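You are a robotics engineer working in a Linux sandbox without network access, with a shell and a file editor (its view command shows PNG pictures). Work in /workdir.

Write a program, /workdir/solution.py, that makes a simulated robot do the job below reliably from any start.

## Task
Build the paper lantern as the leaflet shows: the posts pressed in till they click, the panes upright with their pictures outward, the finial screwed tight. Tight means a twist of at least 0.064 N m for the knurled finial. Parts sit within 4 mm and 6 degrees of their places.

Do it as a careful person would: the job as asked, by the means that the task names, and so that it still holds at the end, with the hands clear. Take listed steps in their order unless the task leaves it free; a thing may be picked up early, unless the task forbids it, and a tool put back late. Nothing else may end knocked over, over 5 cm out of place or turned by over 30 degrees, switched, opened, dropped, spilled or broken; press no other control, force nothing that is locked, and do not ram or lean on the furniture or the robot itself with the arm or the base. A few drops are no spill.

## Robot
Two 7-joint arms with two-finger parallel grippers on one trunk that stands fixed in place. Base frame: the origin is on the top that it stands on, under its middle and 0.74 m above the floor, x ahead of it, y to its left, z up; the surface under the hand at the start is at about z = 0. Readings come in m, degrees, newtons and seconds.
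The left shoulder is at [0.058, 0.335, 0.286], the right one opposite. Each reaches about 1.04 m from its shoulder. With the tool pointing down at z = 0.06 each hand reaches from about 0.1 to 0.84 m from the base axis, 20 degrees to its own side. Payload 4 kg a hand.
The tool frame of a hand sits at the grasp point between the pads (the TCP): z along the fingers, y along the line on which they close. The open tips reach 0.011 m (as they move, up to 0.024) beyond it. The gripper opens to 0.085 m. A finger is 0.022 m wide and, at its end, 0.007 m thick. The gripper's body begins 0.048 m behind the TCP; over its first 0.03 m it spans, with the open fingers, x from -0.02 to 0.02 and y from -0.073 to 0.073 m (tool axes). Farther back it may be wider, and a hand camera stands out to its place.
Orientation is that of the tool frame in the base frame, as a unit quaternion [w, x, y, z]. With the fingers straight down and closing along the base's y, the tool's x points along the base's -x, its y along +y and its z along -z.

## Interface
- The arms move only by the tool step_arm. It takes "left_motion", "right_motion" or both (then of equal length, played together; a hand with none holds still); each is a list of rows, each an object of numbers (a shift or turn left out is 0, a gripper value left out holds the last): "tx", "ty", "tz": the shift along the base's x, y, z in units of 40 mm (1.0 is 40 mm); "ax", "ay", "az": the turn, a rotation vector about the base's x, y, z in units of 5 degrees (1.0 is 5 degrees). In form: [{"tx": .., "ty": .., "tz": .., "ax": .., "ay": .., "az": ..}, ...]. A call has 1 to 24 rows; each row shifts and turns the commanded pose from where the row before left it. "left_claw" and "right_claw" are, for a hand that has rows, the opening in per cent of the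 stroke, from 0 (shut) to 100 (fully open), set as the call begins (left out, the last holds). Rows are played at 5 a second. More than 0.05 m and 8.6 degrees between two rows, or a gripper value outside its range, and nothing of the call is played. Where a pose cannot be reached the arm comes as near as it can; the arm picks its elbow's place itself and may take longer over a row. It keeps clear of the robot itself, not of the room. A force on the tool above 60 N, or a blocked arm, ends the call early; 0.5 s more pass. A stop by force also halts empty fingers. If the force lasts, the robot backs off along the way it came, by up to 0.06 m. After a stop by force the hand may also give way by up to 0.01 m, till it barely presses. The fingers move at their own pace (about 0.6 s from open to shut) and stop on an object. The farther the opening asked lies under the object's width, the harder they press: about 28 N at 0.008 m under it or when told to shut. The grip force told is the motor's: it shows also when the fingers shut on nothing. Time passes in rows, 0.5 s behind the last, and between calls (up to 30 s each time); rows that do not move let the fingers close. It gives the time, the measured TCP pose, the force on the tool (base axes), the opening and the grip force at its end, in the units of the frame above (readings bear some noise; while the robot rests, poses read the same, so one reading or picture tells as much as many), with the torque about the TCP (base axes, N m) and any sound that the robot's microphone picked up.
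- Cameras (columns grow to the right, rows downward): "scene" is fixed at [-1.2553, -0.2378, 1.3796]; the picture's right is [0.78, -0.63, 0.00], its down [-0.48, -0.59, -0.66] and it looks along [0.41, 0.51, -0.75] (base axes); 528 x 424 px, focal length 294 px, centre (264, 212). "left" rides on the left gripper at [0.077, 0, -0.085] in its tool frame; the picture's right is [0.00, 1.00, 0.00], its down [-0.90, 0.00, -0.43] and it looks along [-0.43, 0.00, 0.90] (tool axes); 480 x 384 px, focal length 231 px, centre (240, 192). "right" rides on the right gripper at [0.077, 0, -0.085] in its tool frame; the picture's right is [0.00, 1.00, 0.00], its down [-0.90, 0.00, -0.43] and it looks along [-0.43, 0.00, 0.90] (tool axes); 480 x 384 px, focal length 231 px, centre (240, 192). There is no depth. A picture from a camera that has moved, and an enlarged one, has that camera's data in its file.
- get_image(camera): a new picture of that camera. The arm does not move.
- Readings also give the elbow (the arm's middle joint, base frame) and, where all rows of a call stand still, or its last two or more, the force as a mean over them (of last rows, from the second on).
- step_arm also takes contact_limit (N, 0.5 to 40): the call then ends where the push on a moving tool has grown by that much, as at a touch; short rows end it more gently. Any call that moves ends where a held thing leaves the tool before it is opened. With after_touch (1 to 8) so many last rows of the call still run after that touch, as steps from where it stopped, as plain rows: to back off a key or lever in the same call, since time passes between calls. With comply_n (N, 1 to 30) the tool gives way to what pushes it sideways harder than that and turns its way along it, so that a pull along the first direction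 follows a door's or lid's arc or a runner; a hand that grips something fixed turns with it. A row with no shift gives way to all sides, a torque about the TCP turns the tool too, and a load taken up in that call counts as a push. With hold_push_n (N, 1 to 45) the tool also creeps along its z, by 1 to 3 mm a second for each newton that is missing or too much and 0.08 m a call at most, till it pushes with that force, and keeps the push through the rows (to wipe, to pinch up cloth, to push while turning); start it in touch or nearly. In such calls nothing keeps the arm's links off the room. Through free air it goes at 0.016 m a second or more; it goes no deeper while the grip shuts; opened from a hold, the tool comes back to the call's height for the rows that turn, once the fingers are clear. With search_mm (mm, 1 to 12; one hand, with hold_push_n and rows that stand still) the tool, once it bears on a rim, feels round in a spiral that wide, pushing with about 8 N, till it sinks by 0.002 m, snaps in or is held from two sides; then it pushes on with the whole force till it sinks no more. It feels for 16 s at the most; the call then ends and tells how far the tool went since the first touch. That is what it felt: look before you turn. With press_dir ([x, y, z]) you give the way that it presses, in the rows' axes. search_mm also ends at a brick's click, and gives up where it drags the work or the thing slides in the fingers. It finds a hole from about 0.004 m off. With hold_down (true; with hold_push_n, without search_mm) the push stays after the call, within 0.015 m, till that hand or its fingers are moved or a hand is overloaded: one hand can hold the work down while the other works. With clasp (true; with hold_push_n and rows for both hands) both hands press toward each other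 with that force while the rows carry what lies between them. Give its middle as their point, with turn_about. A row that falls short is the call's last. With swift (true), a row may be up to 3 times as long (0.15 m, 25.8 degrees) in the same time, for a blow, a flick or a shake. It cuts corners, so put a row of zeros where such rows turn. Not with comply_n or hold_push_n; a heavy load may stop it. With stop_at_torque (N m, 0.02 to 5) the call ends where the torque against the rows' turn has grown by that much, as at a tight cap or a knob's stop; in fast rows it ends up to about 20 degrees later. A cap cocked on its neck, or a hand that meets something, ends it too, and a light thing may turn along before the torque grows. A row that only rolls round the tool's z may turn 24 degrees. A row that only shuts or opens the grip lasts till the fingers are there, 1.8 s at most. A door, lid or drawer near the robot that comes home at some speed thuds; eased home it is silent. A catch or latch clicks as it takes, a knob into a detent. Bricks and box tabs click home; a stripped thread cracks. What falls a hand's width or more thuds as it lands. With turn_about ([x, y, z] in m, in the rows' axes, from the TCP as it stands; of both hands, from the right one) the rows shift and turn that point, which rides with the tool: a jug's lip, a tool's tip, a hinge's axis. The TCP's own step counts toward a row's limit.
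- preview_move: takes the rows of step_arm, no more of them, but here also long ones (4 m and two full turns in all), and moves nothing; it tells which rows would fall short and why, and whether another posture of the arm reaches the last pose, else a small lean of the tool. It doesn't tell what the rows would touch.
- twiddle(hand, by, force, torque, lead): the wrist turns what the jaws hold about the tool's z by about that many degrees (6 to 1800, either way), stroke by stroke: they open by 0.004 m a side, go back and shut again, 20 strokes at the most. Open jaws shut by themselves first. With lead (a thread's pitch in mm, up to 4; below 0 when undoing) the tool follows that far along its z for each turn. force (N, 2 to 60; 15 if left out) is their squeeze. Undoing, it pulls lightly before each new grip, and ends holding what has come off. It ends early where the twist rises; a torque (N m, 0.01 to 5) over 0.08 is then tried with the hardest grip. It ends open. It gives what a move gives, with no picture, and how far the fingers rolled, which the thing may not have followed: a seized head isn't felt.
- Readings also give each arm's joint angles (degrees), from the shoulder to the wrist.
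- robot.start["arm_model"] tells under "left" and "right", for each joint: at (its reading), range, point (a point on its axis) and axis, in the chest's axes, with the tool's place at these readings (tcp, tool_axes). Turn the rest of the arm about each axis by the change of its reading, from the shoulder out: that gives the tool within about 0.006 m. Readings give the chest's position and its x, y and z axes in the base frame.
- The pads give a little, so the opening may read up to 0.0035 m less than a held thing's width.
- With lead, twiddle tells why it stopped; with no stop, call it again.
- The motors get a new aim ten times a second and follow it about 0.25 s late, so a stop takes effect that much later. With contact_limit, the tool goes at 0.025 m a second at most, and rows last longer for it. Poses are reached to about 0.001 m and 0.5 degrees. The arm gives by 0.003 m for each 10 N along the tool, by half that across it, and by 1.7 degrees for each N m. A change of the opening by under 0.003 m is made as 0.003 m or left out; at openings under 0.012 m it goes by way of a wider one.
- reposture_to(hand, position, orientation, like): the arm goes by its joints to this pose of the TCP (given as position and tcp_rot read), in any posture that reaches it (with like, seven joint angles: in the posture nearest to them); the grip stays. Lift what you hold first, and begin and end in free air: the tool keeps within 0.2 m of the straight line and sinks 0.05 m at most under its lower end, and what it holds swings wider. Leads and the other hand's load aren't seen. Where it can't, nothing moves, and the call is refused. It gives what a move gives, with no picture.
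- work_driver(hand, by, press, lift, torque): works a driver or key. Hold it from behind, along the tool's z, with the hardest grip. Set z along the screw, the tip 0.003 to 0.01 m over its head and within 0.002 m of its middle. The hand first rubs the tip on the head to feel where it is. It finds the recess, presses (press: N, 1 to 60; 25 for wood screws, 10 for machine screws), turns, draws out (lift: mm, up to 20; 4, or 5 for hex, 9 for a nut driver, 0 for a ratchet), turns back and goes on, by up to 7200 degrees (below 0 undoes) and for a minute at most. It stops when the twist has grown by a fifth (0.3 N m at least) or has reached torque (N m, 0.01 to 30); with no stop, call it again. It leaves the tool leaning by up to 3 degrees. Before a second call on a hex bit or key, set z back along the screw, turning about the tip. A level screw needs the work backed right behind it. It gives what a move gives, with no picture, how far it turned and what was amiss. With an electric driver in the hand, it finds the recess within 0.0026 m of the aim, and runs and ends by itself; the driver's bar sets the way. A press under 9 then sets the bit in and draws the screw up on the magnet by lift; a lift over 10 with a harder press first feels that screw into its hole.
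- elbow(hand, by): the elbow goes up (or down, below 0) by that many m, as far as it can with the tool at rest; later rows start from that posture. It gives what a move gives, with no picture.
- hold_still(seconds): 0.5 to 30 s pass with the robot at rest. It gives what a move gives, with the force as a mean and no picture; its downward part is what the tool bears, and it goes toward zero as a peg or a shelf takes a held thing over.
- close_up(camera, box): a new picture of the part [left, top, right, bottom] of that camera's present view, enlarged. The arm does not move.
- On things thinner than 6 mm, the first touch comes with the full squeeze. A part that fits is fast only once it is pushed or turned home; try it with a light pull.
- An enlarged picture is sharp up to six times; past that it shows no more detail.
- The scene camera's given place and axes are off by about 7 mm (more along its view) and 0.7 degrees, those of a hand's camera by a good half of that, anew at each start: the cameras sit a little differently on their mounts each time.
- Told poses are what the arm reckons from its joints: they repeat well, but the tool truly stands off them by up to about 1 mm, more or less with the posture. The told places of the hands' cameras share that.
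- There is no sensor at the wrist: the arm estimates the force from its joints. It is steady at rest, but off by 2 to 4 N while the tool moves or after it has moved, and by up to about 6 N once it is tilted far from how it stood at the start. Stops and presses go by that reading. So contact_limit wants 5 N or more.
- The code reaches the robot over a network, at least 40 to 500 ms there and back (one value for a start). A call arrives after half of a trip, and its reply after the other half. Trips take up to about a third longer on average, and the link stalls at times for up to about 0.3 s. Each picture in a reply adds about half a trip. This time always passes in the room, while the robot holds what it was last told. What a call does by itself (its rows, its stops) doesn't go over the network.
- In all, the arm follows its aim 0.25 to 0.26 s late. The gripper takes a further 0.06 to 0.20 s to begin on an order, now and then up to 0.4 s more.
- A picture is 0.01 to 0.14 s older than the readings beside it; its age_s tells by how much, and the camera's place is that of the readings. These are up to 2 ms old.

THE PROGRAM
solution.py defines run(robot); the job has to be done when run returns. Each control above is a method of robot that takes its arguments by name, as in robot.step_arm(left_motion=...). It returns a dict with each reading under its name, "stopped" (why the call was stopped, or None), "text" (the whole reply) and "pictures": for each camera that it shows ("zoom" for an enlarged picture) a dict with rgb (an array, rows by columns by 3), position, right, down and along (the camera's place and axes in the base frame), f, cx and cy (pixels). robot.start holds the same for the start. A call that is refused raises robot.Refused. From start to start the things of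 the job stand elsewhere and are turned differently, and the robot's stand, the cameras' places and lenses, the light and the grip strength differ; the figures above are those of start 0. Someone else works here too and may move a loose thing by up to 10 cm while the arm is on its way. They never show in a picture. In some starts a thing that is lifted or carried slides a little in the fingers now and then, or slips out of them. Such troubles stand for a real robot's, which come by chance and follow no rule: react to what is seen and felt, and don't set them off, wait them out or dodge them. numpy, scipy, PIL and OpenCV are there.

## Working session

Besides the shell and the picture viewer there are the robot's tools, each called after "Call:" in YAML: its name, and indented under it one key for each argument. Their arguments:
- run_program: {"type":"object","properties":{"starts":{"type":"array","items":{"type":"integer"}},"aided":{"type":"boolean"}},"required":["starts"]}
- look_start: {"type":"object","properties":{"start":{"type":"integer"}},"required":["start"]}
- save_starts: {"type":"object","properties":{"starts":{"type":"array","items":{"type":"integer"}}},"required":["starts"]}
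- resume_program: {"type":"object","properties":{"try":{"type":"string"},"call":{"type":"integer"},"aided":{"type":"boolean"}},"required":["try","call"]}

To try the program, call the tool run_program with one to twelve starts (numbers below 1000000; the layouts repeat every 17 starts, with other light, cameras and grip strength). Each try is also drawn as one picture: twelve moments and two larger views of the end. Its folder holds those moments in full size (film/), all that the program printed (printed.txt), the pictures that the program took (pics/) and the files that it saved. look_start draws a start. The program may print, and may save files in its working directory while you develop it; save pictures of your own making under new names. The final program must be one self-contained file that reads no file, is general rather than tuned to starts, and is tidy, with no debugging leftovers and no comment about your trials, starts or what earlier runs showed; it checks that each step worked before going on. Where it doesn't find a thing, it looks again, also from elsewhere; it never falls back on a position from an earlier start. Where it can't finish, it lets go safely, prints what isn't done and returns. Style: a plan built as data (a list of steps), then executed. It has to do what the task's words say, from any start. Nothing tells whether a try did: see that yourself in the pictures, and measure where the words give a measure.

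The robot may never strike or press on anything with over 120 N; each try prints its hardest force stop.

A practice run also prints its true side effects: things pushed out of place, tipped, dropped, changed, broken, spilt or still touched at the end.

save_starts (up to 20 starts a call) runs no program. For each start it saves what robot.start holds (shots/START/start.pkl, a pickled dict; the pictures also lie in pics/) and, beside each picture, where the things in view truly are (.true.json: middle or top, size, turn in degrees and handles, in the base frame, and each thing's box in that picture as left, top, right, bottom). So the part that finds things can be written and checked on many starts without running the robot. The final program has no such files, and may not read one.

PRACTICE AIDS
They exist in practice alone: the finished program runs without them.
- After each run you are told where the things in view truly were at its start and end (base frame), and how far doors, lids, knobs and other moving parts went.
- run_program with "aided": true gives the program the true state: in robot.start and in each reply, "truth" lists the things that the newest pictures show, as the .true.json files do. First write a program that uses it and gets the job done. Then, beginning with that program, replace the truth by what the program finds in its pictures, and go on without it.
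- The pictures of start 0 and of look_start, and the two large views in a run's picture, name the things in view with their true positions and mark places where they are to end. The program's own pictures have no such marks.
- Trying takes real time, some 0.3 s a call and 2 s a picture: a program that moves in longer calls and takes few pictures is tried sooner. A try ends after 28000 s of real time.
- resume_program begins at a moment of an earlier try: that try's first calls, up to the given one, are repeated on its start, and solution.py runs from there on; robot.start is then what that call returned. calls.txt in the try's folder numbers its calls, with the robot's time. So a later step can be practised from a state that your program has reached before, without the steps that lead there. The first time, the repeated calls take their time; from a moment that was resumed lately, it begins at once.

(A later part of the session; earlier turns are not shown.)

Call:
run_program:
  starts: [1012,1013,1014,1015,1016,1017,1018,1019,1020,1021,1022,1023]

```text
start 1012: the program ran to its end; ended at 982 s after 557 calls; force stops 0; side effects: none; picture: runs/042_start1012/film.png
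truly, at the start (base frame, m): battery tea light middle [0.423, -0.183, 0.019], turned 80.0 degrees; star pane middle [0.204, 0.207, 0.058], turned -64.0 degrees; tree pane middle [0.189, 0.07, 0.058], turned -64.0 degrees; moon pane middle [0.137, 0.174, 0.058], turned -64.0 degrees; house pane middle [0.26, 0.105, 0.058], turned -64.0 degrees; lantern roof middle [0.413, -0.332, 0.029], turned -170.0 degrees; grooved post middle [0.201, -0.294, 0.069], turned -63.0 degrees; grooved post middle [0.254, -0.267, 0.069], turned -63.0 degrees; grooved post middle [0.228, -0.347, 0.069], turned -63.0 degrees; grooved post middle [0.281, -0.32, 0.069], turned -63.0 degrees; knurled finial middle [0.253, -0.437, 0.012], turned -125.0 degrees; leaflet middle [0.604, -0.12, 0.133], turned -90.0 degrees; teal pen cap middle [0.501, -0.774, 0.036], turned 90.0 degrees; brass ring middle [0.56, -0.774, 0.016], turned 90.0 degrees; peg board middle [0.53, -0.8, 0.012], turned 90.0 degrees; folded pink t-shirt middle [0.539, 0.235, 0.031], turned 91.0 degrees
truly, at the end (base frame, m): battery tea light middle [0.299, -0.101, 0.039], turned 50.0 degrees; star pane middle [0.255, -0.099, 0.078], turned -90.0 degrees; tree pane middle [0.301, -0.144, 0.078], turned 0.0 degrees; moon pane middle [0.301, -0.055, 0.078], turned 180.0 degrees; house pane middle [0.345, -0.101, 0.078], turned 90.0 degrees; lantern roof middle [0.3, -0.1, 0.153], turned -179.0 degrees; grooved post middle [0.255, -0.145, 0.073], turned -90.0 degrees; grooved post middle [0.345, -0.145, 0.073], turned -90.0 degrees; grooved post middle [0.255, -0.055, 0.073], turned -89.0 degrees; grooved post middle [0.345, -0.055, 0.073], turned -90.0 degrees; knurled finial middle [0.3, -0.1, 0.188], turned -54.0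 degrees; pink t-shirt middle [0.529, 0.583, 0.03], its own corners (two of the hem, then the upper outer ends) [[0.564, 0.572, 0.002], [0.554, 0.514, 0.002], [0.573, 0.551, 0.023], [0.494, 0.583, 0.002]], the middle of its top edge [0.496, 0.52, 0.002], 21% lying open; teal pen cap middle [0.501, -0.774, 0.036], turned 90.0 degrees
The lantern is built.

start 1013: the program ran to its end; ended at 1071 s after 540 calls; force stops 0; side effects: none; picture: runs/042_start1013/film.png
truly, at the start (base frame, m): battery tea light middle [0.446, -0.02, 0.019], turned 62.0 degrees; tree pane middle [0.207, 0.189, 0.058], turned -74.0 degrees; house pane middle [0.284, 0.212, 0.058], turned -74.0 degrees; lantern roof middle [0.42, -0.251, 0.029], turned -89.0 degrees; grooved post middle [0.252, -0.141, 0.069], turned -110.0 degrees; grooved post middle [0.308, -0.161, 0.069], turned -110.0 degrees; grooved post middle [0.231, -0.197, 0.069], turned -110.0 degrees; grooved post middle [0.288, -0.217, 0.069], turned -110.0 degrees; folded pink t-shirt middle [0.539, 0.335, 0.031], turned 91.0 degrees; folded pink t-shirt middle [0.54, 0.344, 0.01], turned 89.0 degrees; leaflet middle [0.604, -0.02, 0.133], turned -90.0 degrees; post rack middle [0.27, -0.179, 0.011], turned -110.0 degrees; pane rack middle [0.227, 0.255, 0.011], turned -74.0 degrees; lantern base middle [0.3, 0.0, 0.013], turned -90.0 degrees
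truly, at the end (base frame, m): battery tea light middle [0.3, 0.001, 0.039], turned 62.0 degrees; star pane middle [0.256, 0.001, 0.078], turned -90.0 degrees; tree pane middle [0.3, -0.044, 0.078], turned 0.0 degrees; moon pane middle [0.301, 0.045, 0.078], turned 180.0 degrees; house pane middle [0.345, 0.001, 0.078], turned 90.0 degrees; lantern roof middle [0.3, 0.0, 0.153], turned -89.0 degrees; grooved post middle [0.255, 0.045, 0.073], turned -90.0 degrees; grooved post middle [0.255, -0.045, 0.073], turned -90.0 degrees; grooved post middle [0.345, -0.045, 0.073], turned -90.0 degrees; grooved post middle [0.345, 0.045, 0.073], turned -90.0 degrees; knurled finial middle [0.3, 0.0, 0.188], turned 85.0 degrees; teal pen cap middle [0.501, -0.674, 0.036], turned 90.0 degrees; pink t-shirt middle [0.528, 0.684, 0.03], its own corners (two of the hem, then the upper outer ends) [[0.563, 0.672, 0.002], [0.554, 0.614, 0.002], [0.573, 0.651, 0.023], [0.494, 0.683, 0.002]], the middle of its top edge [0.496, 0.62, 0.002], 21% lying open
The lantern is built.

start 1014: the program ran to its end; ended at 1045 s after 515 calls; force stops 0; side effects: none; picture: runs/042_start1014/film.png
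truly, at the start (base frame, m): battery tea light middle [0.195, 0.117, 0.019], turned -164.0 degrees; star pane middle [0.27, 0.354, 0.058], turned -67.0 degrees; moon pane middle [0.202, 0.326, 0.058], turned -67.0 degrees; house pane middle [0.321, 0.25, 0.058], turned -67.0 degrees; lantern roof middle [0.411, -0.245, 0.029], turned -162.0 degrees; grooved post middle [0.162, -0.122, 0.069], turned -78.0 degrees; grooved post middle [0.221, -0.11, 0.069], turned -78.0 degrees; grooved post middle [0.175, -0.181, 0.069], turned -78.0 degrees; grooved post middle [0.234, -0.168, 0.069], turned -78.0 degrees; knurled finial middle [0.436, 0.02, 0.012], turned -177.0 degrees; folded pink t-shirt middle [0.539, 0.335, 0.031], turned 91.0 degrees; folded pink t-shirt middle [0.54, 0.343, 0.01], turned 89.0 degrees; leaflet middle [0.604, -0.02, 0.133], turned -90.0 degrees; lantern base middle [0.3, 0.0, 0.013], turned -90.0 degrees; pane rack middle [0.259, 0.287, 0.011], turned -67.0 degrees; post rack middle [0.198, -0.145, 0.011], turned -78.0 degrees
truly, at the end (base frame, m): battery tea light middle [0.3, 0.0, 0.039], turned -164.0 degrees; star pane middle [0.255, -0.001, 0.078], turned -90.0 degrees; tree pane middle [0.299, -0.044, 0.078], turned 0.0 degrees; moon pane middle [0.3, 0.045, 0.078], turned -180.0 degrees; house pane middle [0.344, -0.001, 0.078], turned 90.0 degrees; lantern roof middle [0.3, 0.0, 0.153], turned -179.0 degrees; grooved post middle [0.255, -0.045, 0.073], turned -90.0 degrees; grooved post middle [0.345, -0.045, 0.073], turned -91.0 degrees; grooved post middle [0.255, 0.045, 0.073], turned -90.0 degrees; grooved post middle [0.345, 0.045, 0.073], turned -90.0 degrees; knurled finial middle [0.3, 0.0, 0.188], turned -90.0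 degrees; teal pen cap middle [0.501, -0.674, 0.036], turned 90.0 degrees; pink t-shirt middle [0.529, 0.683, 0.03], its own corners (two of the hem, then the upper outer ends) [[0.564, 0.672, 0.002], [0.554, 0.614, 0.002], [0.573, 0.651, 0.023], [0.494, 0.683, 0.002]], the middle of its top edge [0.496, 0.62, 0.002], 21% lying open
pressing in post 2: the post has left the fingers
The lantern is built.

start 1015: the program ran to its end; ended at 1044 s after 597 calls; force stops 0; side effects: none; picture: runs/042_start1015/film.png
truly, at the start (base frame, m): battery tea light middle [0.175, 0.151, 0.019], turned 156.0 degrees; star pane middle [0.325, 0.373, 0.058], turned -94.0 degrees; tree pane middle [0.244, 0.262, 0.058], turned -94.0 degrees; moon pane middle [0.251, 0.378, 0.058], turned -94.0 degrees; house pane middle [0.323, 0.257, 0.058], turned -94.0 degrees; lantern roof middle [0.402, -0.109, 0.029], turned -88.0 degrees; grooved post middle [0.123, -0.08, 0.069], turned -62.0 degrees; grooved post middle [0.176, -0.052, 0.069], turned -62.0 degrees; grooved post middle [0.151, -0.133, 0.069], turned -62.0 degrees; grooved post middle [0.204, -0.105, 0.069], turned -62.0 degrees; knurled finial middle [0.459, 0.114, 0.012], turned -163.0 degrees; folded pink t-shirt middle [0.539, 0.435, 0.031], turned 91.0 degrees; folded pink t-shirt middle [0.54, 0.444, 0.01], turned 89.0 degrees; lantern base middle [0.3, 0.1, 0.013], turned -90.0 degrees; leaflet middle [0.604, 0.08, 0.133], turned -90.0 degrees; pane rack middle [0.285, 0.317, 0.011], turned -94.0 degrees
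truly, at the end (base frame, m): battery tea light middle [0.3, 0.101, 0.039], turned 65.0 degrees; star pane middle [0.255, 0.101, 0.078], turned -90.0 degrees; tree pane middle [0.3, 0.056, 0.078], turned 0.0 degrees; moon pane middle [0.3, 0.146, 0.078], turned 180.0 degrees; house pane middle [0.345, 0.101, 0.078], turned 90.0 degrees; lantern roof middle [0.3, 0.1, 0.153], turned -89.0 degrees; grooved post middle [0.255, 0.145, 0.073], turned -90.0 degrees; grooved post middle [0.345, 0.055, 0.073], turned -90.0 degrees; grooved post middle [0.345, 0.145, 0.073], turned -90.0 degrees; grooved post middle [0.255, 0.055, 0.073], turned -90.0 degrees; knurled finial middle [0.3, 0.1, 0.188], turned 37.0 degrees; teal pen cap middle [0.501, -0.574, 0.036], turned 90.0 degrees; leaflet middle [0.297, -0.785, 0.133], turned 90.0 degrees; peg board middle [0.53, -0.6, 0.012], turned 90.0 degrees; folded pink t-shirt middle [0.539, 0.435, 0.031], turned 91.0 degrees; brass ring middle [0.56, -0.574, 0.016], turned 90.0 degrees
sliding in the house pane: the house pane has left the fingers
sliding in the moon pane: the moon pane has left the fingers
The lantern is built.

start 1016: the program ran to its end; ended at 1316 s after 609 calls; force stops 0; side effects: none; picture: runs/042_start1016/film.png
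truly, at the start (base frame, m): battery tea light middle [0.37, 0.046, 0.019], turned -123.0 degrees; star pane middle [0.258, 0.411, 0.058], turned -107.0 degrees; tree pane middle [0.154, 0.321, 0.058], turned -107.0 degrees; moon pane middle [0.187, 0.432, 0.058], turned -107.0 degrees; house pane middle [0.231, 0.298, 0.058], turned -107.0 degrees; lantern roof middle [0.334, -0.174, 0.029], turned -88.0 degrees; grooved post middle [0.157, -0.019, 0.069], turned -118.0 degrees; grooved post middle [0.21, -0.047, 0.069], turned -118.0 degrees; grooved post middle [0.129, -0.072, 0.069], turned -118.0 degrees; grooved post middle [0.182, -0.1, 0.069], turned -118.0 degrees; knurled finial middle [0.379, 0.119, 0.012], turned -10.0 degrees; folded pink t-shirt middle [0.489, 0.435, 0.031], turned 91.0 degrees; leaflet middle [0.554, 0.08, 0.133], turned -90.0 degrees; folded pink t-shirt middle [0.49, 0.444, 0.01], turned 89.0 degrees; lantern base middle [0.25, 0.1, 0.013], turned -90.0 degrees; post rack middle [0.169, -0.06, 0.011], turned -118.0 degrees
truly, at the end (base frame, m): battery tea light middle [0.251, 0.1, 0.039], turned -123.0 degrees; star pane middle [0.205, 0.101, 0.078], turned -90.0 degrees; tree pane middle [0.251, 0.055, 0.078], turned 0.0 degrees; moon pane middle [0.251, 0.145, 0.078], turned -180.0 degrees; house pane middle [0.295, 0.101, 0.078], turned 90.0 degrees; lantern roof middle [0.25, 0.1, 0.153], turned -89.0 degrees; grooved post middle [0.295, 0.055, 0.073], turned -90.0 degrees; grooved post middle [0.295, 0.145, 0.073], turned -90.0 degrees; grooved post middle [0.205, 0.145, 0.073], turned -90.0 degrees; grooved post middle [0.205, 0.055, 0.073], turned -90.0 degrees; knurled finial middle [0.25, 0.1, 0.188], turned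 -64.0 degrees; teal pen cap middle [0.451, -0.574, 0.036], turned 90.0 degrees; leaflet middle [0.247, -0.785, 0.133], turned 90.0 degrees; brass ring middle [0.51, -0.574, 0.016], turned 90.0 degrees; folded pink t-shirt middle [0.489, 0.435, 0.031], turned 91.0 degrees; peg board middle [0.48, -0.6, 0.012], turned 90.0 degrees
The lantern is built.

start 1017: the program ran to its end; ended at 959 s after 520 calls; force stops 0; side effects: none; picture: runs/042_start1017/film.png
truly, at the start (base frame, m): battery tea light middle [0.186, -0.1, 0.019], turned -40.0 degrees; star pane middle [0.317, 0.275, 0.058], turned -125.0 degrees; house pane middle [0.256, 0.177, 0.058], turned -125.0 degrees; lantern roof middle [0.42, -0.187, 0.029], turned -89.0 degrees; grooved post middle [0.258, -0.25, 0.069], turned -95.0 degrees; grooved post middle [0.317, -0.256, 0.069], turned -95.0 degrees; grooved post middle [0.252, -0.31, 0.069], turned -95.0 degrees; grooved post middle [0.312, -0.316, 0.069], turned -95.0 degrees; lantern base middle [0.3, 0.0, 0.013], turned -90.0 degrees; leaflet middle [0.604, -0.02, 0.133], turned -90.0 degrees; post rack middle [0.285, -0.283, 0.011], turned -95.0 degrees; pane rack middle [0.253, 0.249, 0.011], turned -125.0 degrees; teal pen cap middle [0.501, -0.674, 0.036], turned 90.0 degrees; folded pink t-shirt middle [0.539, 0.335, 0.031], turned 91.0 degrees
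truly, at the end (base frame, m): battery tea light middle [0.301, 0.0, 0.039], turned -40.0 degrees; star pane middle [0.255, 0.001, 0.078], turned -90.0 degrees; tree pane middle [0.3, -0.045, 0.078], turned 0.0 degrees; moon pane middle [0.301, 0.045, 0.078], turned -180.0 degrees; house pane middle [0.345, -0.001, 0.078], turned 90.0 degrees; lantern roof middle [0.3, 0.0, 0.153], turned -89.0 degrees; grooved post middle [0.255, -0.045, 0.073], turned -90.0 degrees; grooved post middle [0.345, -0.045, 0.073], turned -89.0 degrees; grooved post middle [0.255, 0.045, 0.073], turned -89.0 degrees; grooved post middle [0.345, 0.045, 0.073], turned -89.0 degrees; knurled finial middle [0.3, 0.0, 0.188], turned 122.0 degrees; teal pen cap middle [0.501, -0.674, 0.036], turned 90.0 degrees; pink t-shirt middle [0.528, 0.684, 0.03], its own corners (two of the hem, then the upper outer ends) [[0.563, 0.672, 0.002], [0.554, 0.614, 0.002], [0.573, 0.651, 0.023], [0.494, 0.683, 0.002]], the middle of its top edge [0.496, 0.62, 0.002], 21% lying open
The lantern is built.

start 1018: the program ran to its end; ended at 999 s after 538 calls; force stops 0; side effects: none; picture: runs/042_start1018/film.png
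truly, at the start (base frame, m): battery tea light middle [0.39, -0.076, 0.019], turned 7.0 degrees; star pane middle [0.244, 0.033, 0.058], turned -122.0 degrees; tree pane middle [0.119, -0.025, 0.058], turned -122.0 degrees; moon pane middle [0.181, 0.073, 0.058], turned -122.0 degrees; house pane middle [0.187, -0.068, 0.058], turned -122.0 degrees; lantern roof middle [0.43, -0.446, 0.029], turned -89.0 degrees; grooved post middle [0.258, -0.369, 0.069], turned -110.0 degrees; grooved post middle [0.314, -0.39, 0.069], turned -110.0 degrees; grooved post middle [0.237, -0.425, 0.069], turned -110.0 degrees; grooved post middle [0.293, -0.446, 0.069], turned -110.0 degrees; knurled finial middle [0.284, -0.596, 0.012], turned -95.0 degrees; leaflet middle [0.604, -0.22, 0.133], turned -90.0 degrees; teal pen cap middle [0.501, -0.874, 0.036], turned 90.0 degrees; folded pink t-shirt middle [0.539, 0.135, 0.031], turned 91.0 degrees; post rack middle [0.275, -0.408, 0.011], turned -110.0 degrees; folded pink t-shirt middle [0.54, 0.144, 0.01], turned 89.0 degrees
truly, at the end (base frame, m): battery tea light middle [0.3, -0.201, 0.039], turned 8.0 degrees; star pane middle [0.256, -0.201, 0.078], turned -90.0 degrees; tree pane middle [0.301, -0.245, 0.078], turned 0.0 degrees; moon pane middle [0.301, -0.154, 0.078], turned -180.0 degrees; house pane middle [0.345, -0.2, 0.078], turned 90.0 degrees; lantern roof middle [0.3, -0.2, 0.153], turned -89.0 degrees; grooved post middle [0.345, -0.155, 0.073], turned -90.0 degrees; grooved post middle [0.255, -0.155, 0.073], turned -90.0 degrees; grooved post middle [0.345, -0.245, 0.073], turned -90.0 degrees; grooved post middle [0.255, -0.245, 0.073], turned -90.0 degrees; knurled finial middle [0.3, -0.2, 0.188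], turned -78.0 degrees; pink t-shirt middle [0.529, 0.484, 0.03], its own corners (two of the hem, then the upper outer ends) [[0.563, 0.472, 0.002], [0.554, 0.414, 0.002], [0.573, 0.451, 0.023], [0.494, 0.483, 0.002]], the middle of its top edge [0.496, 0.42, 0.002], 21% lying open; teal pen cap middle [0.501, -0.874, 0.036], turned 90.0 degrees
The lantern is built.

start 1019: the program ran to its end; ended at 397 s after 265 calls; force stops 0; side effects: none; picture: runs/042_start1019/film.png
truly, at the start (base frame, m): battery tea light middle [0.46, 0.009, 0.019], turned 78.0 degrees; star pane middle [0.261, 0.261, 0.058], turned -87.0 degrees; tree pane middle [0.194, 0.141, 0.058], turned -87.0 degrees; moon pane middle [0.187, 0.257, 0.058], turned -87.0 degrees; house pane middle [0.274, 0.146, 0.058], turned -87.0 degrees; lantern roof middle [0.385, -0.231, 0.029], turned -109.0 degrees; grooved post middle [0.158, -0.34, 0.069], turned -58.0 degrees; grooved post middle [0.209, -0.308, 0.069], turned -58.0 degrees; grooved post middle [0.19, -0.39, 0.069], turned -58.0 degrees; grooved post middle [0.241, -0.358, 0.069], turned -58.0 degrees; leaflet middle [0.604, -0.07, 0.133], turned -90.0 degrees; folded pink t-shirt middle [0.539, 0.285, 0.031], turned 91.0 degrees; folded pink t-shirt middle [0.54, 0.294, 0.01], turned 89.0 degrees; teal pen cap middle [0.501, -0.724, 0.036], turned 90.0 degrees; lantern base middle [0.3, -0.05, 0.013], turned -90.0 degrees; post rack middle [0.2, -0.349, 0.011], turned -58.0 degrees
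truly, at the end (base frame, m): battery tea light middle [0.46, 0.009, 0.019], turned 78.0 degrees; star pane middle [0.261, 0.261, 0.058], turned -87.0 degrees; tree pane middle [0.194, 0.141, 0.058], turned -87.0 degrees; moon pane middle [0.187, 0.257, 0.058], turned -87.0 degrees; house pane middle [0.274, 0.146, 0.058], turned -87.0 degrees; lantern roof middle [0.385, -0.231, 0.029], turned -109.0 degrees; grooved post middle [0.345, -0.005, 0.073], turned -90.0 degrees; grooved post middle [0.209, -0.308, 0.069], turned -58.0 degrees; grooved post middle [0.19, -0.39, 0.069], turned -58.0 degrees; grooved post middle [0.241, -0.358, 0.069], turned -58.0 degrees; knurled finial middle [0.37, 0.13, 0.016], turned -61.0 degrees; pink t-shirt middle [0.529, 0.634, 0.03], its own corners (two of the hem, then the upper outer ends) [[0.563, 0.622, 0.002], [0.554, 0.564, 0.002], [0.573, 0.601, 0.023], [0.494, 0.633, 0.002]], the middle of its top edge [0.496, 0.57, 0.002], 21% lying open; teal pen cap middle [0.501, -0.724, 0.036], turned 90.0 degrees
pressing in post 1: the post has not clicked
pressing in post 1: the post has not clicked
pressing in post 1: the post has not clicked
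pressing in post 1: the post has not clicked
pressing in post 1: the post has not clicked
pressing in post 1: the post has not clicked
pressing in post 1: the post has not clicked
pressing in post 1: the post has not clicked
pressing in post 1: the post has not clicked
pressing in post 1: the post has not clicked
Not done: pressing in post 1; pressing in post 2; pressing in post 3; pressing in post 4; setting in the tea light; finding the panes; sliding in the house pane; sliding in the moon pane; sliding in the tree pane; sliding in the star pane; putting on the roof; putting on the finial; screwing the finial tight; standing clear

start 1020: the program ran to its end; ended at 1254 s after 638 calls; force stops 0; side effects: none; picture: runs/042_start1020/film.png
truly, at the start (base frame, m): battery tea light middle [0.337, 0.007, 0.019], turned 74.0 degrees; star pane middle [0.427, 0.345, 0.058], turned -157.0 degrees; tree pane middle [0.291, 0.368, 0.058], turned -157.0 degrees; moon pane middle [0.398, 0.413, 0.058], turned -157.0 degrees; house pane middle [0.323, 0.294, 0.058], turned -157.0 degrees; lantern roof middle [0.211, -0.069, 0.029], turned -117.0 degrees; grooved post middle [0.075, 0.158, 0.069], turned -120.0 degrees; grooved post middle [0.127, 0.128, 0.069], turned -120.0 degrees; grooved post middle [0.045, 0.106, 0.069], turned -120.0 degrees; grooved post middle [0.097, 0.076, 0.069], turned -120.0 degrees; leaflet middle [0.483, -0.088, 0.133], turned -135.0 degrees; lantern base middle [0.283, 0.141, 0.013], turned -135.0 degrees; pane rack middle [0.359, 0.356, 0.011], turned -157.0 degrees; folded pink t-shirt middle [0.689, 0.209, 0.031], turned 46.0 degrees; folded pink t-shirt middle [0.695, 0.215, 0.01], turned 44.0 degrees
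truly, at the end (base frame, m): battery tea light middle [0.284, 0.142, 0.039], turned 29.0 degrees; star pane middle [0.252, 0.174, 0.078], turned -135.0 degrees; tree pane middle [0.251, 0.109, 0.078], turned -45.0 degrees; moon pane middle [0.315, 0.173, 0.078], turned 135.0 degrees; house pane middle [0.315, 0.11, 0.078], turned 45.0 degrees; lantern roof middle [0.282, 0.142, 0.153], turned -135.0 degrees; grooved post middle [0.283, 0.205, 0.073], turned -135.0 degrees; grooved post middle [0.219, 0.142, 0.073], turned -135.0 degrees; grooved post middle [0.347, 0.142, 0.073], turned -135.0 degrees; grooved post middle [0.283, 0.078, 0.073], turned -135.0 degrees; knurled finial middle [0.282, 0.142, 0.188], turned -123.0 degrees
calibrating the right camera: the left hand does not get to where it should
sliding in the moon pane: the moon pane has left the fingers
The lantern is built.

start 1021: the program ran to its end; ended at 1194 s after 668 calls; force stops 0; side effects: none; picture: runs/042_start1021/film.png
truly, at the start (base frame, m): battery tea light middle [0.242, -0.277, 0.019], turned 176.0 degrees; star pane middle [0.268, 0.406, 0.058], turned -90.0 degrees; tree pane middle [0.194, 0.29, 0.058], turned -90.0 degrees; moon pane middle [0.194, 0.406, 0.058], turned -90.0 degrees; house pane middle [0.274, 0.29, 0.058], turned -90.0 degrees; lantern roof middle [0.378, -0.084, 0.029], turned -174.0 degrees; grooved post middle [0.211, -0.047, 0.069], turned -126.0 degrees; grooved post middle [0.26, -0.082, 0.069], turned -126.0 degrees; grooved post middle [0.176, -0.096, 0.069], turned -126.0 degrees; grooved post middle [0.225, -0.131, 0.069], turned -126.0 degrees; knurled finial middle [0.437, 0.182, 0.012], turned 46.0 degrees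; leaflet middle [0.604, 0.08, 0.133], turned -90.0 degrees; folded pink t-shirt middle [0.539, 0.435, 0.031], turned 91.0 degrees; post rack middle [0.218, -0.089, 0.011], turned -126.0 degrees; folded pink t-shirt middle [0.54, 0.444, 0.01], turned 89.0 degrees; lantern base middle [0.3, 0.1, 0.013], turned -90.0 degrees
truly, at the end (base frame, m): battery tea light middle [0.299, 0.099, 0.039], turned 175.0 degrees; star pane middle [0.254, 0.101, 0.078], turned -90.0 degrees; tree pane middle [0.3, 0.056, 0.078], turned 0.0 degrees; moon pane middle [0.299, 0.146, 0.078], turned -180.0 degrees; house pane middle [0.345, 0.1, 0.078], turned 90.0 degrees; lantern roof middle [0.3, 0.1, 0.153], turned -179.0 degrees; grooved post middle [0.255, 0.145, 0.073], turned -90.0 degrees; grooved post middle [0.345, 0.145, 0.073], turned -90.0 degrees; grooved post middle [0.255, 0.055, 0.073], turned -90.0 degrees; grooved post middle [0.345, 0.055, 0.073], turned -90.0 degrees; knurled finial middle [0.3, 0.1, 0.188], turned 77.0 degrees; teal pen cap middle [0.501, -0.574, 0.036], turned 90.0 degrees; leaflet middle [0.297, -0.785, 0.133], turned 90.0 degrees; folded pink t-shirt middle [0.539, 0.435, 0.031], turned 91.0 degrees; peg board middle [0.53, -0.6, 0.012], turned 90.0 degrees; brass ring middle [0.56, -0.574, 0.016], turned 90.0 degrees
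sliding in the house pane: the house pane sticks in the grooves
sliding in the house pane: the house pane sticks in the grooves
sliding in the house pane: the house pane sticks in the grooves
sliding in the house pane: the house pane sticks in the grooves
The lantern is built.

start 1022: the program ran to its end; ended at 1009 s after 578 calls; force stops 0; side effects: none; picture: runs/042_start1022/film.png
truly, at the start (base frame, m): battery tea light middle [0.421, -0.313, 0.019], turned 31.0 degrees; star pane middle [0.301, 0.34, 0.058], turned -75.0 degrees; tree pane middle [0.26, 0.208, 0.058], turned -75.0 degrees; moon pane middle [0.23, 0.32, 0.058], turned -75.0 degrees; house pane middle [0.337, 0.229, 0.058], turned -75.0 degrees; lantern roof middle [0.405, -0.2, 0.029], turned -90.0 degrees; grooved post middle [0.196, -0.26, 0.069], turned -67.0 degrees; grooved post middle [0.251, -0.236, 0.069], turned -67.0 degrees; grooved post middle [0.22, -0.315, 0.069], turned -67.0 degrees; grooved post middle [0.275, -0.291, 0.069], turned -67.0 degrees; knurled finial middle [0.43, 0.017, 0.012], turned 55.0 degrees; leaflet middle [0.604, -0.02, 0.133], turned -90.0 degrees; lantern base middle [0.3, 0.0, 0.013], turned -90.0 degrees; folded pink t-shirt middle [0.539, 0.335, 0.031], turned 91.0 degrees; pane rack middle [0.281, 0.274, 0.011], turned -75.0 degrees; folded pink t-shirt middle [0.54, 0.344, 0.01], turned 89.0 degrees
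truly, at the end (base frame, m): battery tea light middle [0.301, 0.0, 0.039], turned 31.0 degrees; star pane middle [0.255, 0.001, 0.078], turned -90.0 degrees; tree pane middle [0.299, -0.044, 0.078], turned 0.0 degrees; moon pane middle [0.3, 0.046, 0.078], turned -180.0 degrees; house pane middle [0.344, 0.001, 0.078], turned 90.0 degrees; lantern roof middle [0.299, 0.001, 0.153], turned -89.0 degrees; grooved post middle [0.345, 0.045, 0.073], turned -90.0 degrees; grooved post middle [0.255, -0.045, 0.073], turned -90.0 degrees; grooved post middle [0.345, -0.045, 0.073], turned -90.0 degrees; grooved post middle [0.255, 0.045, 0.073], turned -90.0 degrees; knurled finial middle [0.299, 0.001, 0.188], turned -107.0 degrees; teal pen cap middle [0.501, -0.674, 0.036], turned 90.0 degrees; pink t-shirt middle [0.528, 0.684, 0.03], its own corners (two of the hem, then the upper outer ends) [[0.563, 0.672, 0.002], [0.554, 0.614, 0.002], [0.573, 0.651, 0.023], [0.494, 0.683, 0.002]], the middle of its top edge [0.496, 0.62, 0.002], 21% lying open
The lantern is built.

start 1023: the program ran to its end; ended at 1149 s after 627 calls; force stops 0; side effects: none; picture: runs/042_start1023/film.png
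truly, at the start (base frame, m): battery tea light middle [0.123, 0.056, 0.019], turned -147.0 degrees; star pane middle [0.365, 0.336, 0.058], turned -94.0 degrees; tree pane middle [0.284, 0.225, 0.058], turned -94.0 degrees; moon pane middle [0.291, 0.341, 0.058], turned -94.0 degrees; house pane middle [0.364, 0.22, 0.058], turned -94.0 degrees; lantern roof middle [0.366, -0.213, 0.029], turned -105.0 degrees; grooved post middle [0.177, -0.227, 0.069], turned -103.0 degrees; grooved post middle [0.235, -0.241, 0.069], turned -103.0 degrees; grooved post middle [0.163, -0.286, 0.069], turned -103.0 degrees; grooved post middle [0.222, -0.299, 0.069], turned -103.0 degrees; knurled finial middle [0.407, -0.074, 0.012], turned -117.0 degrees; folded pink t-shirt middle [0.539, 0.335, 0.031], turned 91.0 degrees; leaflet middle [0.604, -0.02, 0.133], turned -90.0 degrees; folded pink t-shirt middle [0.54, 0.344, 0.01], turned 89.0 degrees; pane rack middle [0.324, 0.28, 0.011], turned -94.0 degrees; lantern base middle [0.3, 0.0, 0.013], turned -90.0 degrees
truly, at the end (base frame, m): battery tea light middle [0.3, 0.0, 0.039], turned -147.0 degrees; star pane middle [0.256, 0.0, 0.078], turned -90.0 degrees; tree pane middle [0.301, -0.046, 0.078], turned 0.0 degrees; moon pane middle [0.3, 0.044, 0.078], turned -180.0 degrees; house pane middle [0.344, -0.001, 0.078], turned 90.0 degrees; lantern roof middle [0.3, 0.0, 0.153], turned -89.0 degrees; grooved post middle [0.255, 0.045, 0.073], turned -90.0 degrees; grooved post middle [0.255, -0.045, 0.073], turned -90.0 degrees; grooved post middle [0.345, -0.045, 0.073], turned 0.0 degrees; grooved post middle [0.345, 0.045, 0.073], turned -90.0 degrees; knurled finial middle [0.3, 0.0, 0.188], turned 122.0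 degrees; teal pen cap middle [0.501, -0.674, 0.036], turned 90.0 degrees; pink t-shirt middle [0.528, 0.684, 0.03], its own corners (two of the hem, then the upper outer ends) [[0.563, 0.672, 0.002], [0.554, 0.614, 0.002], [0.573, 0.651, 0.023], [0.494, 0.683, 0.002]], the middle of its top edge [0.496, 0.62, 0.002], 21% lying open
The lantern is built.
```

```bash
cd /workdir; grep -v preview_move runs/042_start1019/calls.txt | awk '$1>105 && $1<185' | awk '{printf "%s:%s:%s ", $1,$2,$4; for(i=5;i<=NF;i++) printf "%s ", $i; printf "| "}' | cut -c1-2500; echo; cat devtail.py | head -80; grep -h -i -o -E "heard[^|]{0,100}" runs/040_start27*/log.txt | sed 's/[0-9.]\+/N/g' | sort | uniq -c | sort -rn | head
```

```text
106:174.3:step_arm | 107:177.2:step_arm | 108:180.2:step_arm | 109:182.3:step_arm | 110:186.8:reposture_to | 112:190.7:step_arm | 113:190.8:close_up | 115:193.9:step_arm | 116:195.5:step_arm | 117:195.7:close_up | 119:200.7:step_arm | 121:201.0:close_up | 122:202.4:step_arm | 123:205.0:step_arm | 124:205.2:close_up | 125:207.1:step_arm | 127:208.9:step_arm | 129:211.6:step_arm | 130:214.4:step_arm | 131:216.4:step_arm | 133:219.5:step_arm | 134:221.5:step_arm | 135:221.6:close_up | 136:223.2:step_arm | 137:224.1:step_arm | 138:224.2:close_up | 140:227.6:step_arm | 141:227.8:close_up | 142:230.0:step_arm | 143:231.1:step_arm | 144:232.5:step_arm | 145:233.9:step_arm | 146:236.9:step_arm | 147:239.1:step_arm | 148:241.7:step_arm | 149:243.5:step_arm | 150:244.6:step_arm | 151:244.7:close_up | 152:244.9:close_up | 154:246.6:step_arm | 155:247.9:step_arm | 156:249.7:step_arm | 157:252.0:step_arm | 158:254.2:step_arm | 159:256.4:step_arm | 160:257.9:step_arm | 161:259.1:step_arm | 162:259.3:close_up | 163:259.5:close_up | 165:261.0:step_arm | 166:262.2:step_arm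 | 167:264.1:step_arm | 168:266.3:step_arm | 169:268.6:step_arm | 170:270.8:step_arm | 171:272.3:step_arm | 172:273.5:step_arm | 173:273.6:close_up | 174:273.9:close_up | 176:275.4:step_arm | 177:276.6:step_arm | 178:278.4:step_arm | 179:280.7:step_arm | 180:282.9:step_arm | 181:285.2:step_arm | 182:286.6:step_arm | 183:287.9:step_arm | 184:288.0:close_up | 



# ================= development logging (not part of the final program)
import pickle as _pk, os as _os, time as _time, traceback as _tb
_LOG=open('log.txt','w'); _J=[None]; _N=[0]; _TR={}
def _p(*a): print(*a,file=_LOG,flush=True)
def _ps(T): return '(%.1f %.1f %.1f|y%.1f t%.1f)'%(*(T[:3,3]*1000),azimuth(T[:3,0]),angle_between(T[:3,2],UP))
def _t(): return 't%.0f'%_J[0].rig.reply['time'] if _J[0] else ''
class _Proxy:
    def __init__(s,r): s._r=r; s.start=r.start; s.Refused=r.Refused; s.n=0
    def __getattr__(s,k):
        f=getattr(s._r,k)
        def g(**a):
            s.n+=1
            r=f(**a)
            for t in r.get('truth') or []: _TR.setdefault(t['name'],{})[s.n]=_TR.get(t['name'],{}).get(s.n,[])+[t]
            if k=='preview_move':
                if 'fall short' in r['text']: _p('      #%d preview:'%s.n,r['text'].replace('\n',' ').replace(' (1 is at the shoulder)','').replace('hand would fall short','')[:110])
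            elif k not in('get_image','close_up'):
                h='left' if 'left_motion' in a or a.get('hand')=='left' else 'right'
                extra=' | '.join(l for l in r['text'].split('\n') if not l.startswith(('left','right','chest','truth','time')))
                opt={k_:(round(v,1) if isinstance(v,float) else v) for k_,v in a.items() if 'motion' not in k_ and k_!='press_dir'}
                _p('      #%d t%.1f %s %s n%d %s P%s F%s w%.1f/%.0f J%s %s'%(s.n,r['time'],k[:4],h[0],len(a.get(h+'_motion',[])),opt or '',np.round(np.array(r[h+'_position'])*1000,1).tolist(),r[h+'_wrist_force'],r[h+'_grip_width']*1000,r[h+'_grasp_force'],','.join('%.0f'%v for v in r[h+'_joint angles']),extra[:420]))
            return r
        return g
def _draw(view,things,others):
    im=view.rgb[...,::-1].astype(np.uint8).copy()
    for t in things:
        o=Outline(view,t,[u for u in dict.fromkeys([*things,*others]) if u is not t],3*MM)
        if o.count:
            for p,w in zip(o.pixels,o.match(.4*MM)[1]):
                x,y=np.rint(p).astype(int); im[y:y+2,x:x+2]=(0,255,0) if w>.2 else (255,0,255)
    return cv2.rotate(im,cv2.ROTATE_180)
def _plain(f): return None if f is None else f.world
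_fit=fit
def fit(views,things,unknowns,others=(),reach=6*MM,slack=.8*MM):
    _N[0]+=1; t0=_time.process_time()
    _os.makedirs('fits',exist_ok=True)
    sup=_fit(views,things,unknowns,others,reach,slack)
    _p('   fit%03d %s'%(_N[0],_t()),' '.join('%s %.2f %s'%(t.name,sup[t],_ps(t.world) if i==0 else '') for i,t in enumerate(things)),'|',' '.join('%s%s'%(getattr(u.frame,'name',type(u.frame).__name__)[:5],(u.value*u.spread).round(1).tolist()) for u in unknowns if u.spread.max()>.45).replace(', ',',').replace('-0.0','0').replace('0.0','0'),'cpu%.1f'%(_time.process_time()-t0))
    try: cv2.imwrite('fits/%03d.jpg'%_N[0],np.hstack([_draw(v,things,others) for v in views[:4]]),[1,92])
    except Exception as e: _p('draw failed',e)
    return sup
_ms=Job.measure
def _measure(self,hand,views):
    global fit
    keep=fit; rec=[]
    def quiet(*a,**k):
        r=_fit(*a,**k); rec.append('%.2f'%r.get(hand.held,0)); return r
    fit=quiet
    try: r=_ms(self,hand,views)
    finally: fit=keep
    _N[0]+=1; part=hand.held; marks=self.anchor()[1]; o,sp=difference(inverse(part.grasp.pose),part.pose)
    _p('   meas%03d %s'%(_N[0],_t()),part.name,'%.2f'%r,_ps(part.world),'/'.join(rec),'inhand',(o*1000).round(1).tolist(),sp.round(1).tolist(),'base',_ps(self.base.pose),'views',len(views))
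    cv2.imwrite('fits/%03d.jpg'%_N[0],np.hstack([_draw(v,[part,*marks],self.known()) for v in views[:4]]),[1,92])
    return r
Job.measure=_measure
_td=Workplace.track_down
def _track(self,part,views,centre,radius,*a):
    global fit
    keep=fit; fit=_fit; t0=_time.process_time()
    try: r=_td(self,part,views,centre,radius,*a)
    finally: fit=keep
    _N[0]+=1; ok=part.pose is not None
    _p('   track%03d %s'%(_N[0],_t()),part.name,'%.2f'%r,ok and _ps(part.world),ok and (part.middle*1000).round(),'r%.2f views %d call %d cpu%.1f'%(radius,len(views),self.rig.robot.n,_time.process_time()-t0),'true',[(t['centre'],t.get('tilt')) for k,h in _TR.items() if part.name.split()[-1] in k and part.name.split()[0] in k and 'rack' not in k and h for t in h[max(h)] if t.get('tilt',0)>5])
    cv2.imwrite('fits/%03d.jpg'%_N[0],np.hstack([_draw(v,[part]*ok,self.known()) for v in views[:4]]),[1,92])
    return r
Workplace.track_down=_track
def _noted(name):
    f=getattr(Job,name)
    def g(self,x,*a):
        _p('  >',name,getattr(x,'name',''),_t()); r=f(self,x,*a)
        if name=='read_picture': _p('   snow doubtful',x.doubtful,_ps(x.world))
        return r
    setattr(Job,name,g)
for _n in('drag_clear','hand_round','present','regroove','stand_aside','lay_aside','fish_out','put_away','read_picture'): _noted(_n)
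_search=search
def search(views,thing,rest,centre,radius,others):
    r=_search(views,thing,rest,centre,radius,others); _p('   search',thing.name,_ps(r[0]),'%.2f'%r[1]); return r
_carry=carry_out
     28 heard: snap
      1 heard: thud 
```

```bash
cd /workdir && cat > solution.py <<'E'
def run(robot):
    print(' | '.join(l for l in robot.start['text'].split('\n') if not any(k in l for k in ('chest','elbow','tcp_rot','joint'))))
E
grep -B9 -A3 "heard: snap" runs/040_start275/log.txt | cut -c1-230 | head -40
```

```text
      #129 t198.2 step r n11 {'right_claw': 100.0} P[267.8, -217.7, 361.8] F[1.4, -1.7, 1.7] w85.3/0 J5,-5,-25,101,2,90,34 
      #130 t201.1 step r n11 {'right_claw': 100.0} P[216.3, -41.0, 332.7] F[0.8, -1.0, -0.6] w85.3/0 J31,10,-48,96,18,84,59 
      #131 t202.9 step r n6 {'right_claw': 100.0} P[191.1, 45.8, 318.7] F[-0.3, -0.9, 1.9] w85.3/0 J39,18,-58,93,31,80,78 
   meas033 t203 post 0.92 (343.9 45.4 39.7|y90.8 t0.5) 0.00/0.92/0.92/0.91/0.82/0.58 inhand [-0.4, 0.1, 0.7] [-0.3, -0.4, -0.4] base (300.2 0.7 0.3|y0.3 t0.0) views 2
      #133 t205.2 step l n4  P[343.4, 53.7, 152.9] F[-1.0, 0.5, 0.5] w18.1/25 J-7,30,-57,119,24,35,28 
      #134 t206.3 step l n2  P[344.8, 52.8, 153.1] F[-1.5, 0.7, 0.7] w18.1/25 J-7,30,-56,118,24,35,28 
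      #135 t207.3 step l n2  P[343.7, 53.3, 152.9] F[-1.9, 0.1, 0.6] w18.1/25 J-7,30,-57,119,24,35,28 
   home_in [ 0.5 -0.3 -0.2] -> [ 0.  -0.  -0.2] ang 0.30
      #136 t209.2 step l n6 {'contact_limit': 6.0} P[344.2, 52.9, 141.5] F[-1.5, 0.0, 0.5] w18.1/25 J-5,31,-55,119,26,33,27 stopped in row 6 (left hand): the force on the tool changed by as much as was asked; the commanded pose no
      #137 t211.4 step l n8 {'hold_push_n': 20} P[344.7, 52.8, 140.0] F[-3.4, 4.1, 20.7] w18.1/25 J-5,31,-54,120,26,32,27 heard: snap
      #138 t213.8 step l n4 {'left_claw': 37.6} P[344.5, 53.6, 140.1] F[-1.6, 0.2, 0.2] w32.3/0 J-5,31,-54,120,26,32,27 
      #139 t215.5 step l n5  P[343.2, 53.4, 182.3] F[-0.3, -0.5, 0.7] w32.3/0 J-10,27,-61,116,20,40,30 
      #140 t216.5 step l n2  P[345.3, 54.1, 190.1] F[-0.5, -0.5, 1.0] w32.3/0 J-12,26,-62,115,19,41,32 
--
      #203 t288.0 step l n6 {'contact_limit': 6.0} P[339.2, -45.0, 139.1] F[0.8, -0.4, 2.4] w18.1/25 J-103,-30,-153,105,-3,39,128 stopped in row 6 (left hand): the force on the tool changed by as much as was asked; the commanded p
      #204 t290.2 step l n8 {'hold_push_n': 20} P[341.4, -47.8, 138.0] F[-0.3, 1.1, 21.0] w18.5/25 J-102,-31,-153,105,-3,38,127 
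      #205 t292.7 step l n4 {'left_claw': 37.6} P[341.0, -47.5, 138.4] F[-0.6, -0.6, 1.5] w32.3/0 J-102,-31,-152,105,-3,38,127 
      #206 t294.3 step l n5  P[339.9, -44.9, 177.9] F[-1.1, -0.2, 0.9] w32.3/0 J-101,-27,-151,102,-2,45,128 
      #207 t295.3 step l n2  P[340.0, -47.7, 187.7] F[0.9, 0.4, -0.1] w32.3/0 J-100,-26,-150,101,-1,47,127 
   fit038 t295 post 0.80 (343.5 -44.4 17.8|y1.6 t0.1) base 0.79  post 0.90  | base[-0.4,0,0.3,0,0,0] View[-0.6,-0.1,0.8,0,0.1,0.1] post[-0.4,0.2,2.1,0.1,0,1.3] cpu0.2
      #211 t297.3 step l n3  P[343.9, -44.7, 199.7] F[-1.5, -0.1, 0.4] w32.3/0 J-113,-29,-154,90,-14,64,142 
      #212 t299.0 step l n3 {'left_claw': 0.0} P[343.9, -44.1, 174.9] F[-1.8, 0.9, 1.0] w0.0/18 J-113,-31,-154,93,-15,60,143 
      #213 t300.8 step l n6 {'contact_limit': 6.0} P[343.7, -44.6, 158.1] F[-0.4, 0.4, 0.5] w0.0/18 J-113,-32,-154,94,-16,57,144 
      #214 t303.1 step l n8 {'hold_push_n': 30} P[344.1, -45.1, 156.0] F[-5.4, 5.9, 28.8] w0.0/15 J-113,-32,-154,95,-17,56,144 heard: snap
      #215 t304.5 step l n4  P[343.6, -44.2, 194.5] F[-0.6, 1.6, 1.4] w0.0/18 J-112,-30,-152,91,-15,63,143 
      #216 t305.5 step l n2  P[342.8, -44.4, 209.1] F[-1.5, 1.6, 0.6] w0.0/18 J-111,-29,-151,90,-15,65,142 
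STEP pressing in post 3 t306 call 216
--
   fit041 t322 base 0.94 (300.9 -0.1 0.8|y0.5 t0.0) post 0.88  post 0.88  | base[2.2,-0.3,0,0,0,0.3] cpu0.1
      #232 t328.1 step l n24 {'contact_limit': 8.0} P[256.1, 44.7, 175.0] F[-0.4, 0.1, 1.2] w18.1/24 J-87,-22,-126,115,-23,54,62 
      #233 t329.1 step l n2 {'contact_limit': 8.0} P[256.0, 44.4, 165.9] F[-0.4, -0.2, 1.0] w18.1/25 J-88,-23,-128,116,-23,52,63 
      #234 t330.0 step l n1  P[255.9, 44.3, 166.1] F[-0.4, -0.2, 0.9] w18.1/25 J-88,-23,-128,116,-23,52,63 
      #237 t333.7 step r n13 {'right_claw': 100.0} P[371.9, -53.9, 320.0] F[0.2, -2.4, 0.0] w85.3/0 J13,20,-25,84,-6,82,-77 
   meas042 t334 post 0.90 (256.1 44.3 44.0|y90.4 t0.3) 0.00/0.90/0.84/0.90/0.63/0.62 inhand [0.0, -0.4, -2.0] [-0.2, -0.1, 0.0] base (301.0 0.3 1.2|y0.5 t0.1) views 2
      #239 t336.6 step l n4  P[254.4, 45.5, 151.0] F[-0.6, 0.9, -0.9] w18.1/25 J-89,-24,-128,118,-25,49,65 
   home_in [-0.1  0.3  0.6] -> [-0.1  0.3  0.6] ang 0.29
      #240 t338.4 step l n6 {'contact_limit': 6.0} P[255.1, 45.5, 139.8] F[-0.8, 1.1, 1.2] w18.1/25 J-90,-26,-129,119,-27,47,66 stopped in row 6 (left hand): the force on the tool changed by as much as was asked; the commanded pos
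      #241 t340.7 step l n8 {'hold_push_n': 20} P[255.1, 45.2, 138.6] F[-4.1, 4.9, 22.1] w18.1/25 J-90,-26,-130,119,-28,47,67 heard: snap
      #242 t342.9 step l n4 {'left_claw': 37.6} P[255.1, 45.1, 138.7] F[0.0, 1.4, 0.6] w32.3/0 J-90,-26,-129,119,-28,47,67 
      #243 t344.5 step l n5  P[254.8, 45.8, 181.6] F[-1.4, 0.5, 0.0] w32.3/0 J-85,-22,-124,115,-22,54,61 
```

Call:
resume_program:
  try: "042_start1019"
  call: 146

```text
start 1019: the program ran to its end; ended at 237 s after 0 calls; force stops 0; side effects: lantern post is still touched; picture: runs/043_start1019/film.png
truly, at the start (base frame, m): battery tea light middle [0.46, 0.009, 0.019], turned 78.0 degrees; star pane middle [0.261, 0.261, 0.058], turned -87.0 degrees; tree pane middle [0.194, 0.141, 0.058], turned -87.0 degrees; moon pane middle [0.187, 0.257, 0.058], turned -87.0 degrees; house pane middle [0.274, 0.146, 0.058], turned -87.0 degrees; lantern roof middle [0.385, -0.231, 0.029], turned -109.0 degrees; grooved post middle [0.158, -0.34, 0.069], turned -58.0 degrees; grooved post middle [0.209, -0.308, 0.069], turned -58.0 degrees; grooved post middle [0.19, -0.39, 0.069], turned -58.0 degrees; grooved post middle [0.241, -0.358, 0.069], turned -58.0 degrees; leaflet middle [0.604, -0.07, 0.133], turned -90.0 degrees; folded pink t-shirt middle [0.539, 0.285, 0.031], turned 91.0 degrees; folded pink t-shirt middle [0.54, 0.294, 0.01], turned 89.0 degrees; teal pen cap middle [0.501, -0.724, 0.036], turned 90.0 degrees; lantern base middle [0.3, -0.05, 0.013], turned -90.0 degrees; post rack middle [0.2, -0.349, 0.011], turned -58.0 degrees
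truly, at the end (base frame, m): battery tea light middle [0.46, 0.009, 0.019], turned 78.0 degrees; star pane middle [0.261, 0.261, 0.058], turned -87.0 degrees; tree pane middle [0.194, 0.141, 0.058], turned -87.0 degrees; moon pane middle [0.187, 0.257, 0.058], turned -87.0 degrees; house pane middle [0.274, 0.146, 0.058], turned -87.0 degrees; lantern roof middle [0.385, -0.231, 0.029], turned -109.0 degrees; grooved post middle [0.345, -0.006, 0.074], turned -90.0 degrees; grooved post middle [0.209, -0.308, 0.069], turned -58.0 degrees; grooved post middle [0.19, -0.39, 0.069], turned -58.0 degrees; grooved post middle [0.241, -0.358, 0.069], turned -58.0 degrees; lantern base middle [0.3, -0.05, 0.013], turned -90.0 degrees; leaflet middle [0.604, -0.07, 0.133], turned -90.0 degrees; pane rack middle [0.227, 0.201, 0.011], turned -87.0 degrees; folded pink t-shirt middle [0.539, 0.285, 0.031], turned 91.0 degrees; folded pink t-shirt middle [0.54, 0.294, 0.01], turned 89.0 degrees; post rack middle [0.2, -0.349, 0.011], turned -58.0 degrees
time: 236.9 | left_position: [0.3454, -0.0058, 0.1236] | left_wrist_force: [0.3, 0.2, -0.4] | left_mean force: [-0.01, 2.1, 7.07] | left_wrist_torque: [-0.02, 0.03, -0.13] | left_grip_width: 0.018 | left_grasp_force: 29.9 | right_position: [0.3201, -0.1558, 0.3191] | right_wrist_force: [-0.6, -2.0, 2.7] | right_mean force: [-0.64, -1.93, 2.74] | right_wrist_torque: [0.3, -0.14, 0.11] | right_grip_width: 0.0853 | right_grasp_force: 0.1 | the left tool went since the first touch: [-0.0013, 0.0003, -0.0094] | stopped in row 4 (left hand): it sank and bears again, or is held from two sides; the commanded pose is now the measured one
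```

Call:
resume_program:
  try: "042_start1019"
  call: 147

```text
start 1019: the program ran to its end; ended at 239 s after 0 calls; force stops 0; side effects: lantern post is still touched; picture: runs/044_start1019/film.png
truly, at the start (base frame, m): battery tea light middle [0.46, 0.009, 0.019], turned 78.0 degrees; star pane middle [0.261, 0.261, 0.058], turned -87.0 degrees; tree pane middle [0.194, 0.141, 0.058], turned -87.0 degrees; moon pane middle [0.187, 0.257, 0.058], turned -87.0 degrees; house pane middle [0.274, 0.146, 0.058], turned -87.0 degrees; lantern roof middle [0.385, -0.231, 0.029], turned -109.0 degrees; grooved post middle [0.158, -0.34, 0.069], turned -58.0 degrees; grooved post middle [0.209, -0.308, 0.069], turned -58.0 degrees; grooved post middle [0.19, -0.39, 0.069], turned -58.0 degrees; grooved post middle [0.241, -0.358, 0.069], turned -58.0 degrees; leaflet middle [0.604, -0.07, 0.133], turned -90.0 degrees; folded pink t-shirt middle [0.539, 0.285, 0.031], turned 91.0 degrees; folded pink t-shirt middle [0.54, 0.294, 0.01], turned 89.0 degrees; teal pen cap middle [0.501, -0.724, 0.036], turned 90.0 degrees; lantern base middle [0.3, -0.05, 0.013], turned -90.0 degrees; post rack middle [0.2, -0.349, 0.011], turned -58.0 degrees
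truly, at the end (base frame, m): battery tea light middle [0.46, 0.009, 0.019], turned 78.0 degrees; star pane middle [0.261, 0.261, 0.058], turned -87.0 degrees; tree pane middle [0.194, 0.141, 0.058], turned -87.0 degrees; moon pane middle [0.187, 0.257, 0.058], turned -87.0 degrees; house pane middle [0.274, 0.146, 0.058], turned -87.0 degrees; lantern roof middle [0.385, -0.231, 0.029], turned -109.0 degrees; grooved post middle [0.345, -0.006, 0.074], turned -90.0 degrees; grooved post middle [0.209, -0.308, 0.069], turned -58.0 degrees; grooved post middle [0.19, -0.39, 0.069], turned -58.0 degrees; grooved post middle [0.241, -0.358, 0.069], turned -58.0 degrees; knurled finial middle [0.37, 0.13, 0.016], turned -61.0 degrees; lantern base middle [0.3, -0.05, 0.013], turned -90.0 degrees; leaflet middle [0.604, -0.07, 0.133], turned -90.0 degrees; pane rack middle [0.227, 0.201, 0.011], turned -87.0 degrees; folded pink t-shirt middle [0.539, 0.285, 0.031], turned 91.0 degrees; folded pink t-shirt middle [0.54, 0.294, 0.01], turned 89.0 degrees
time: 239.1 | left_position: [0.3467, -0.0066, 0.1229] | left_wrist_force: [-1.4, 3.8, 20.5] | left_mean force: [-1.21, 3.46, 18.43] | left_wrist_torque: [0.01, -0.05, -0.12] | left_grip_width: 0.018 | left_grasp_force: 29.9 | right_position: [0.32, -0.1558, 0.3191] | right_wrist_force: [-0.6, -1.8, 2.7] | right_mean force: [-0.61, -1.94, 2.72] | right_wrist_torque: [0.29, -0.13, 0.11] | right_grip_width: 0.0853 | right_grasp_force: 0.1
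```

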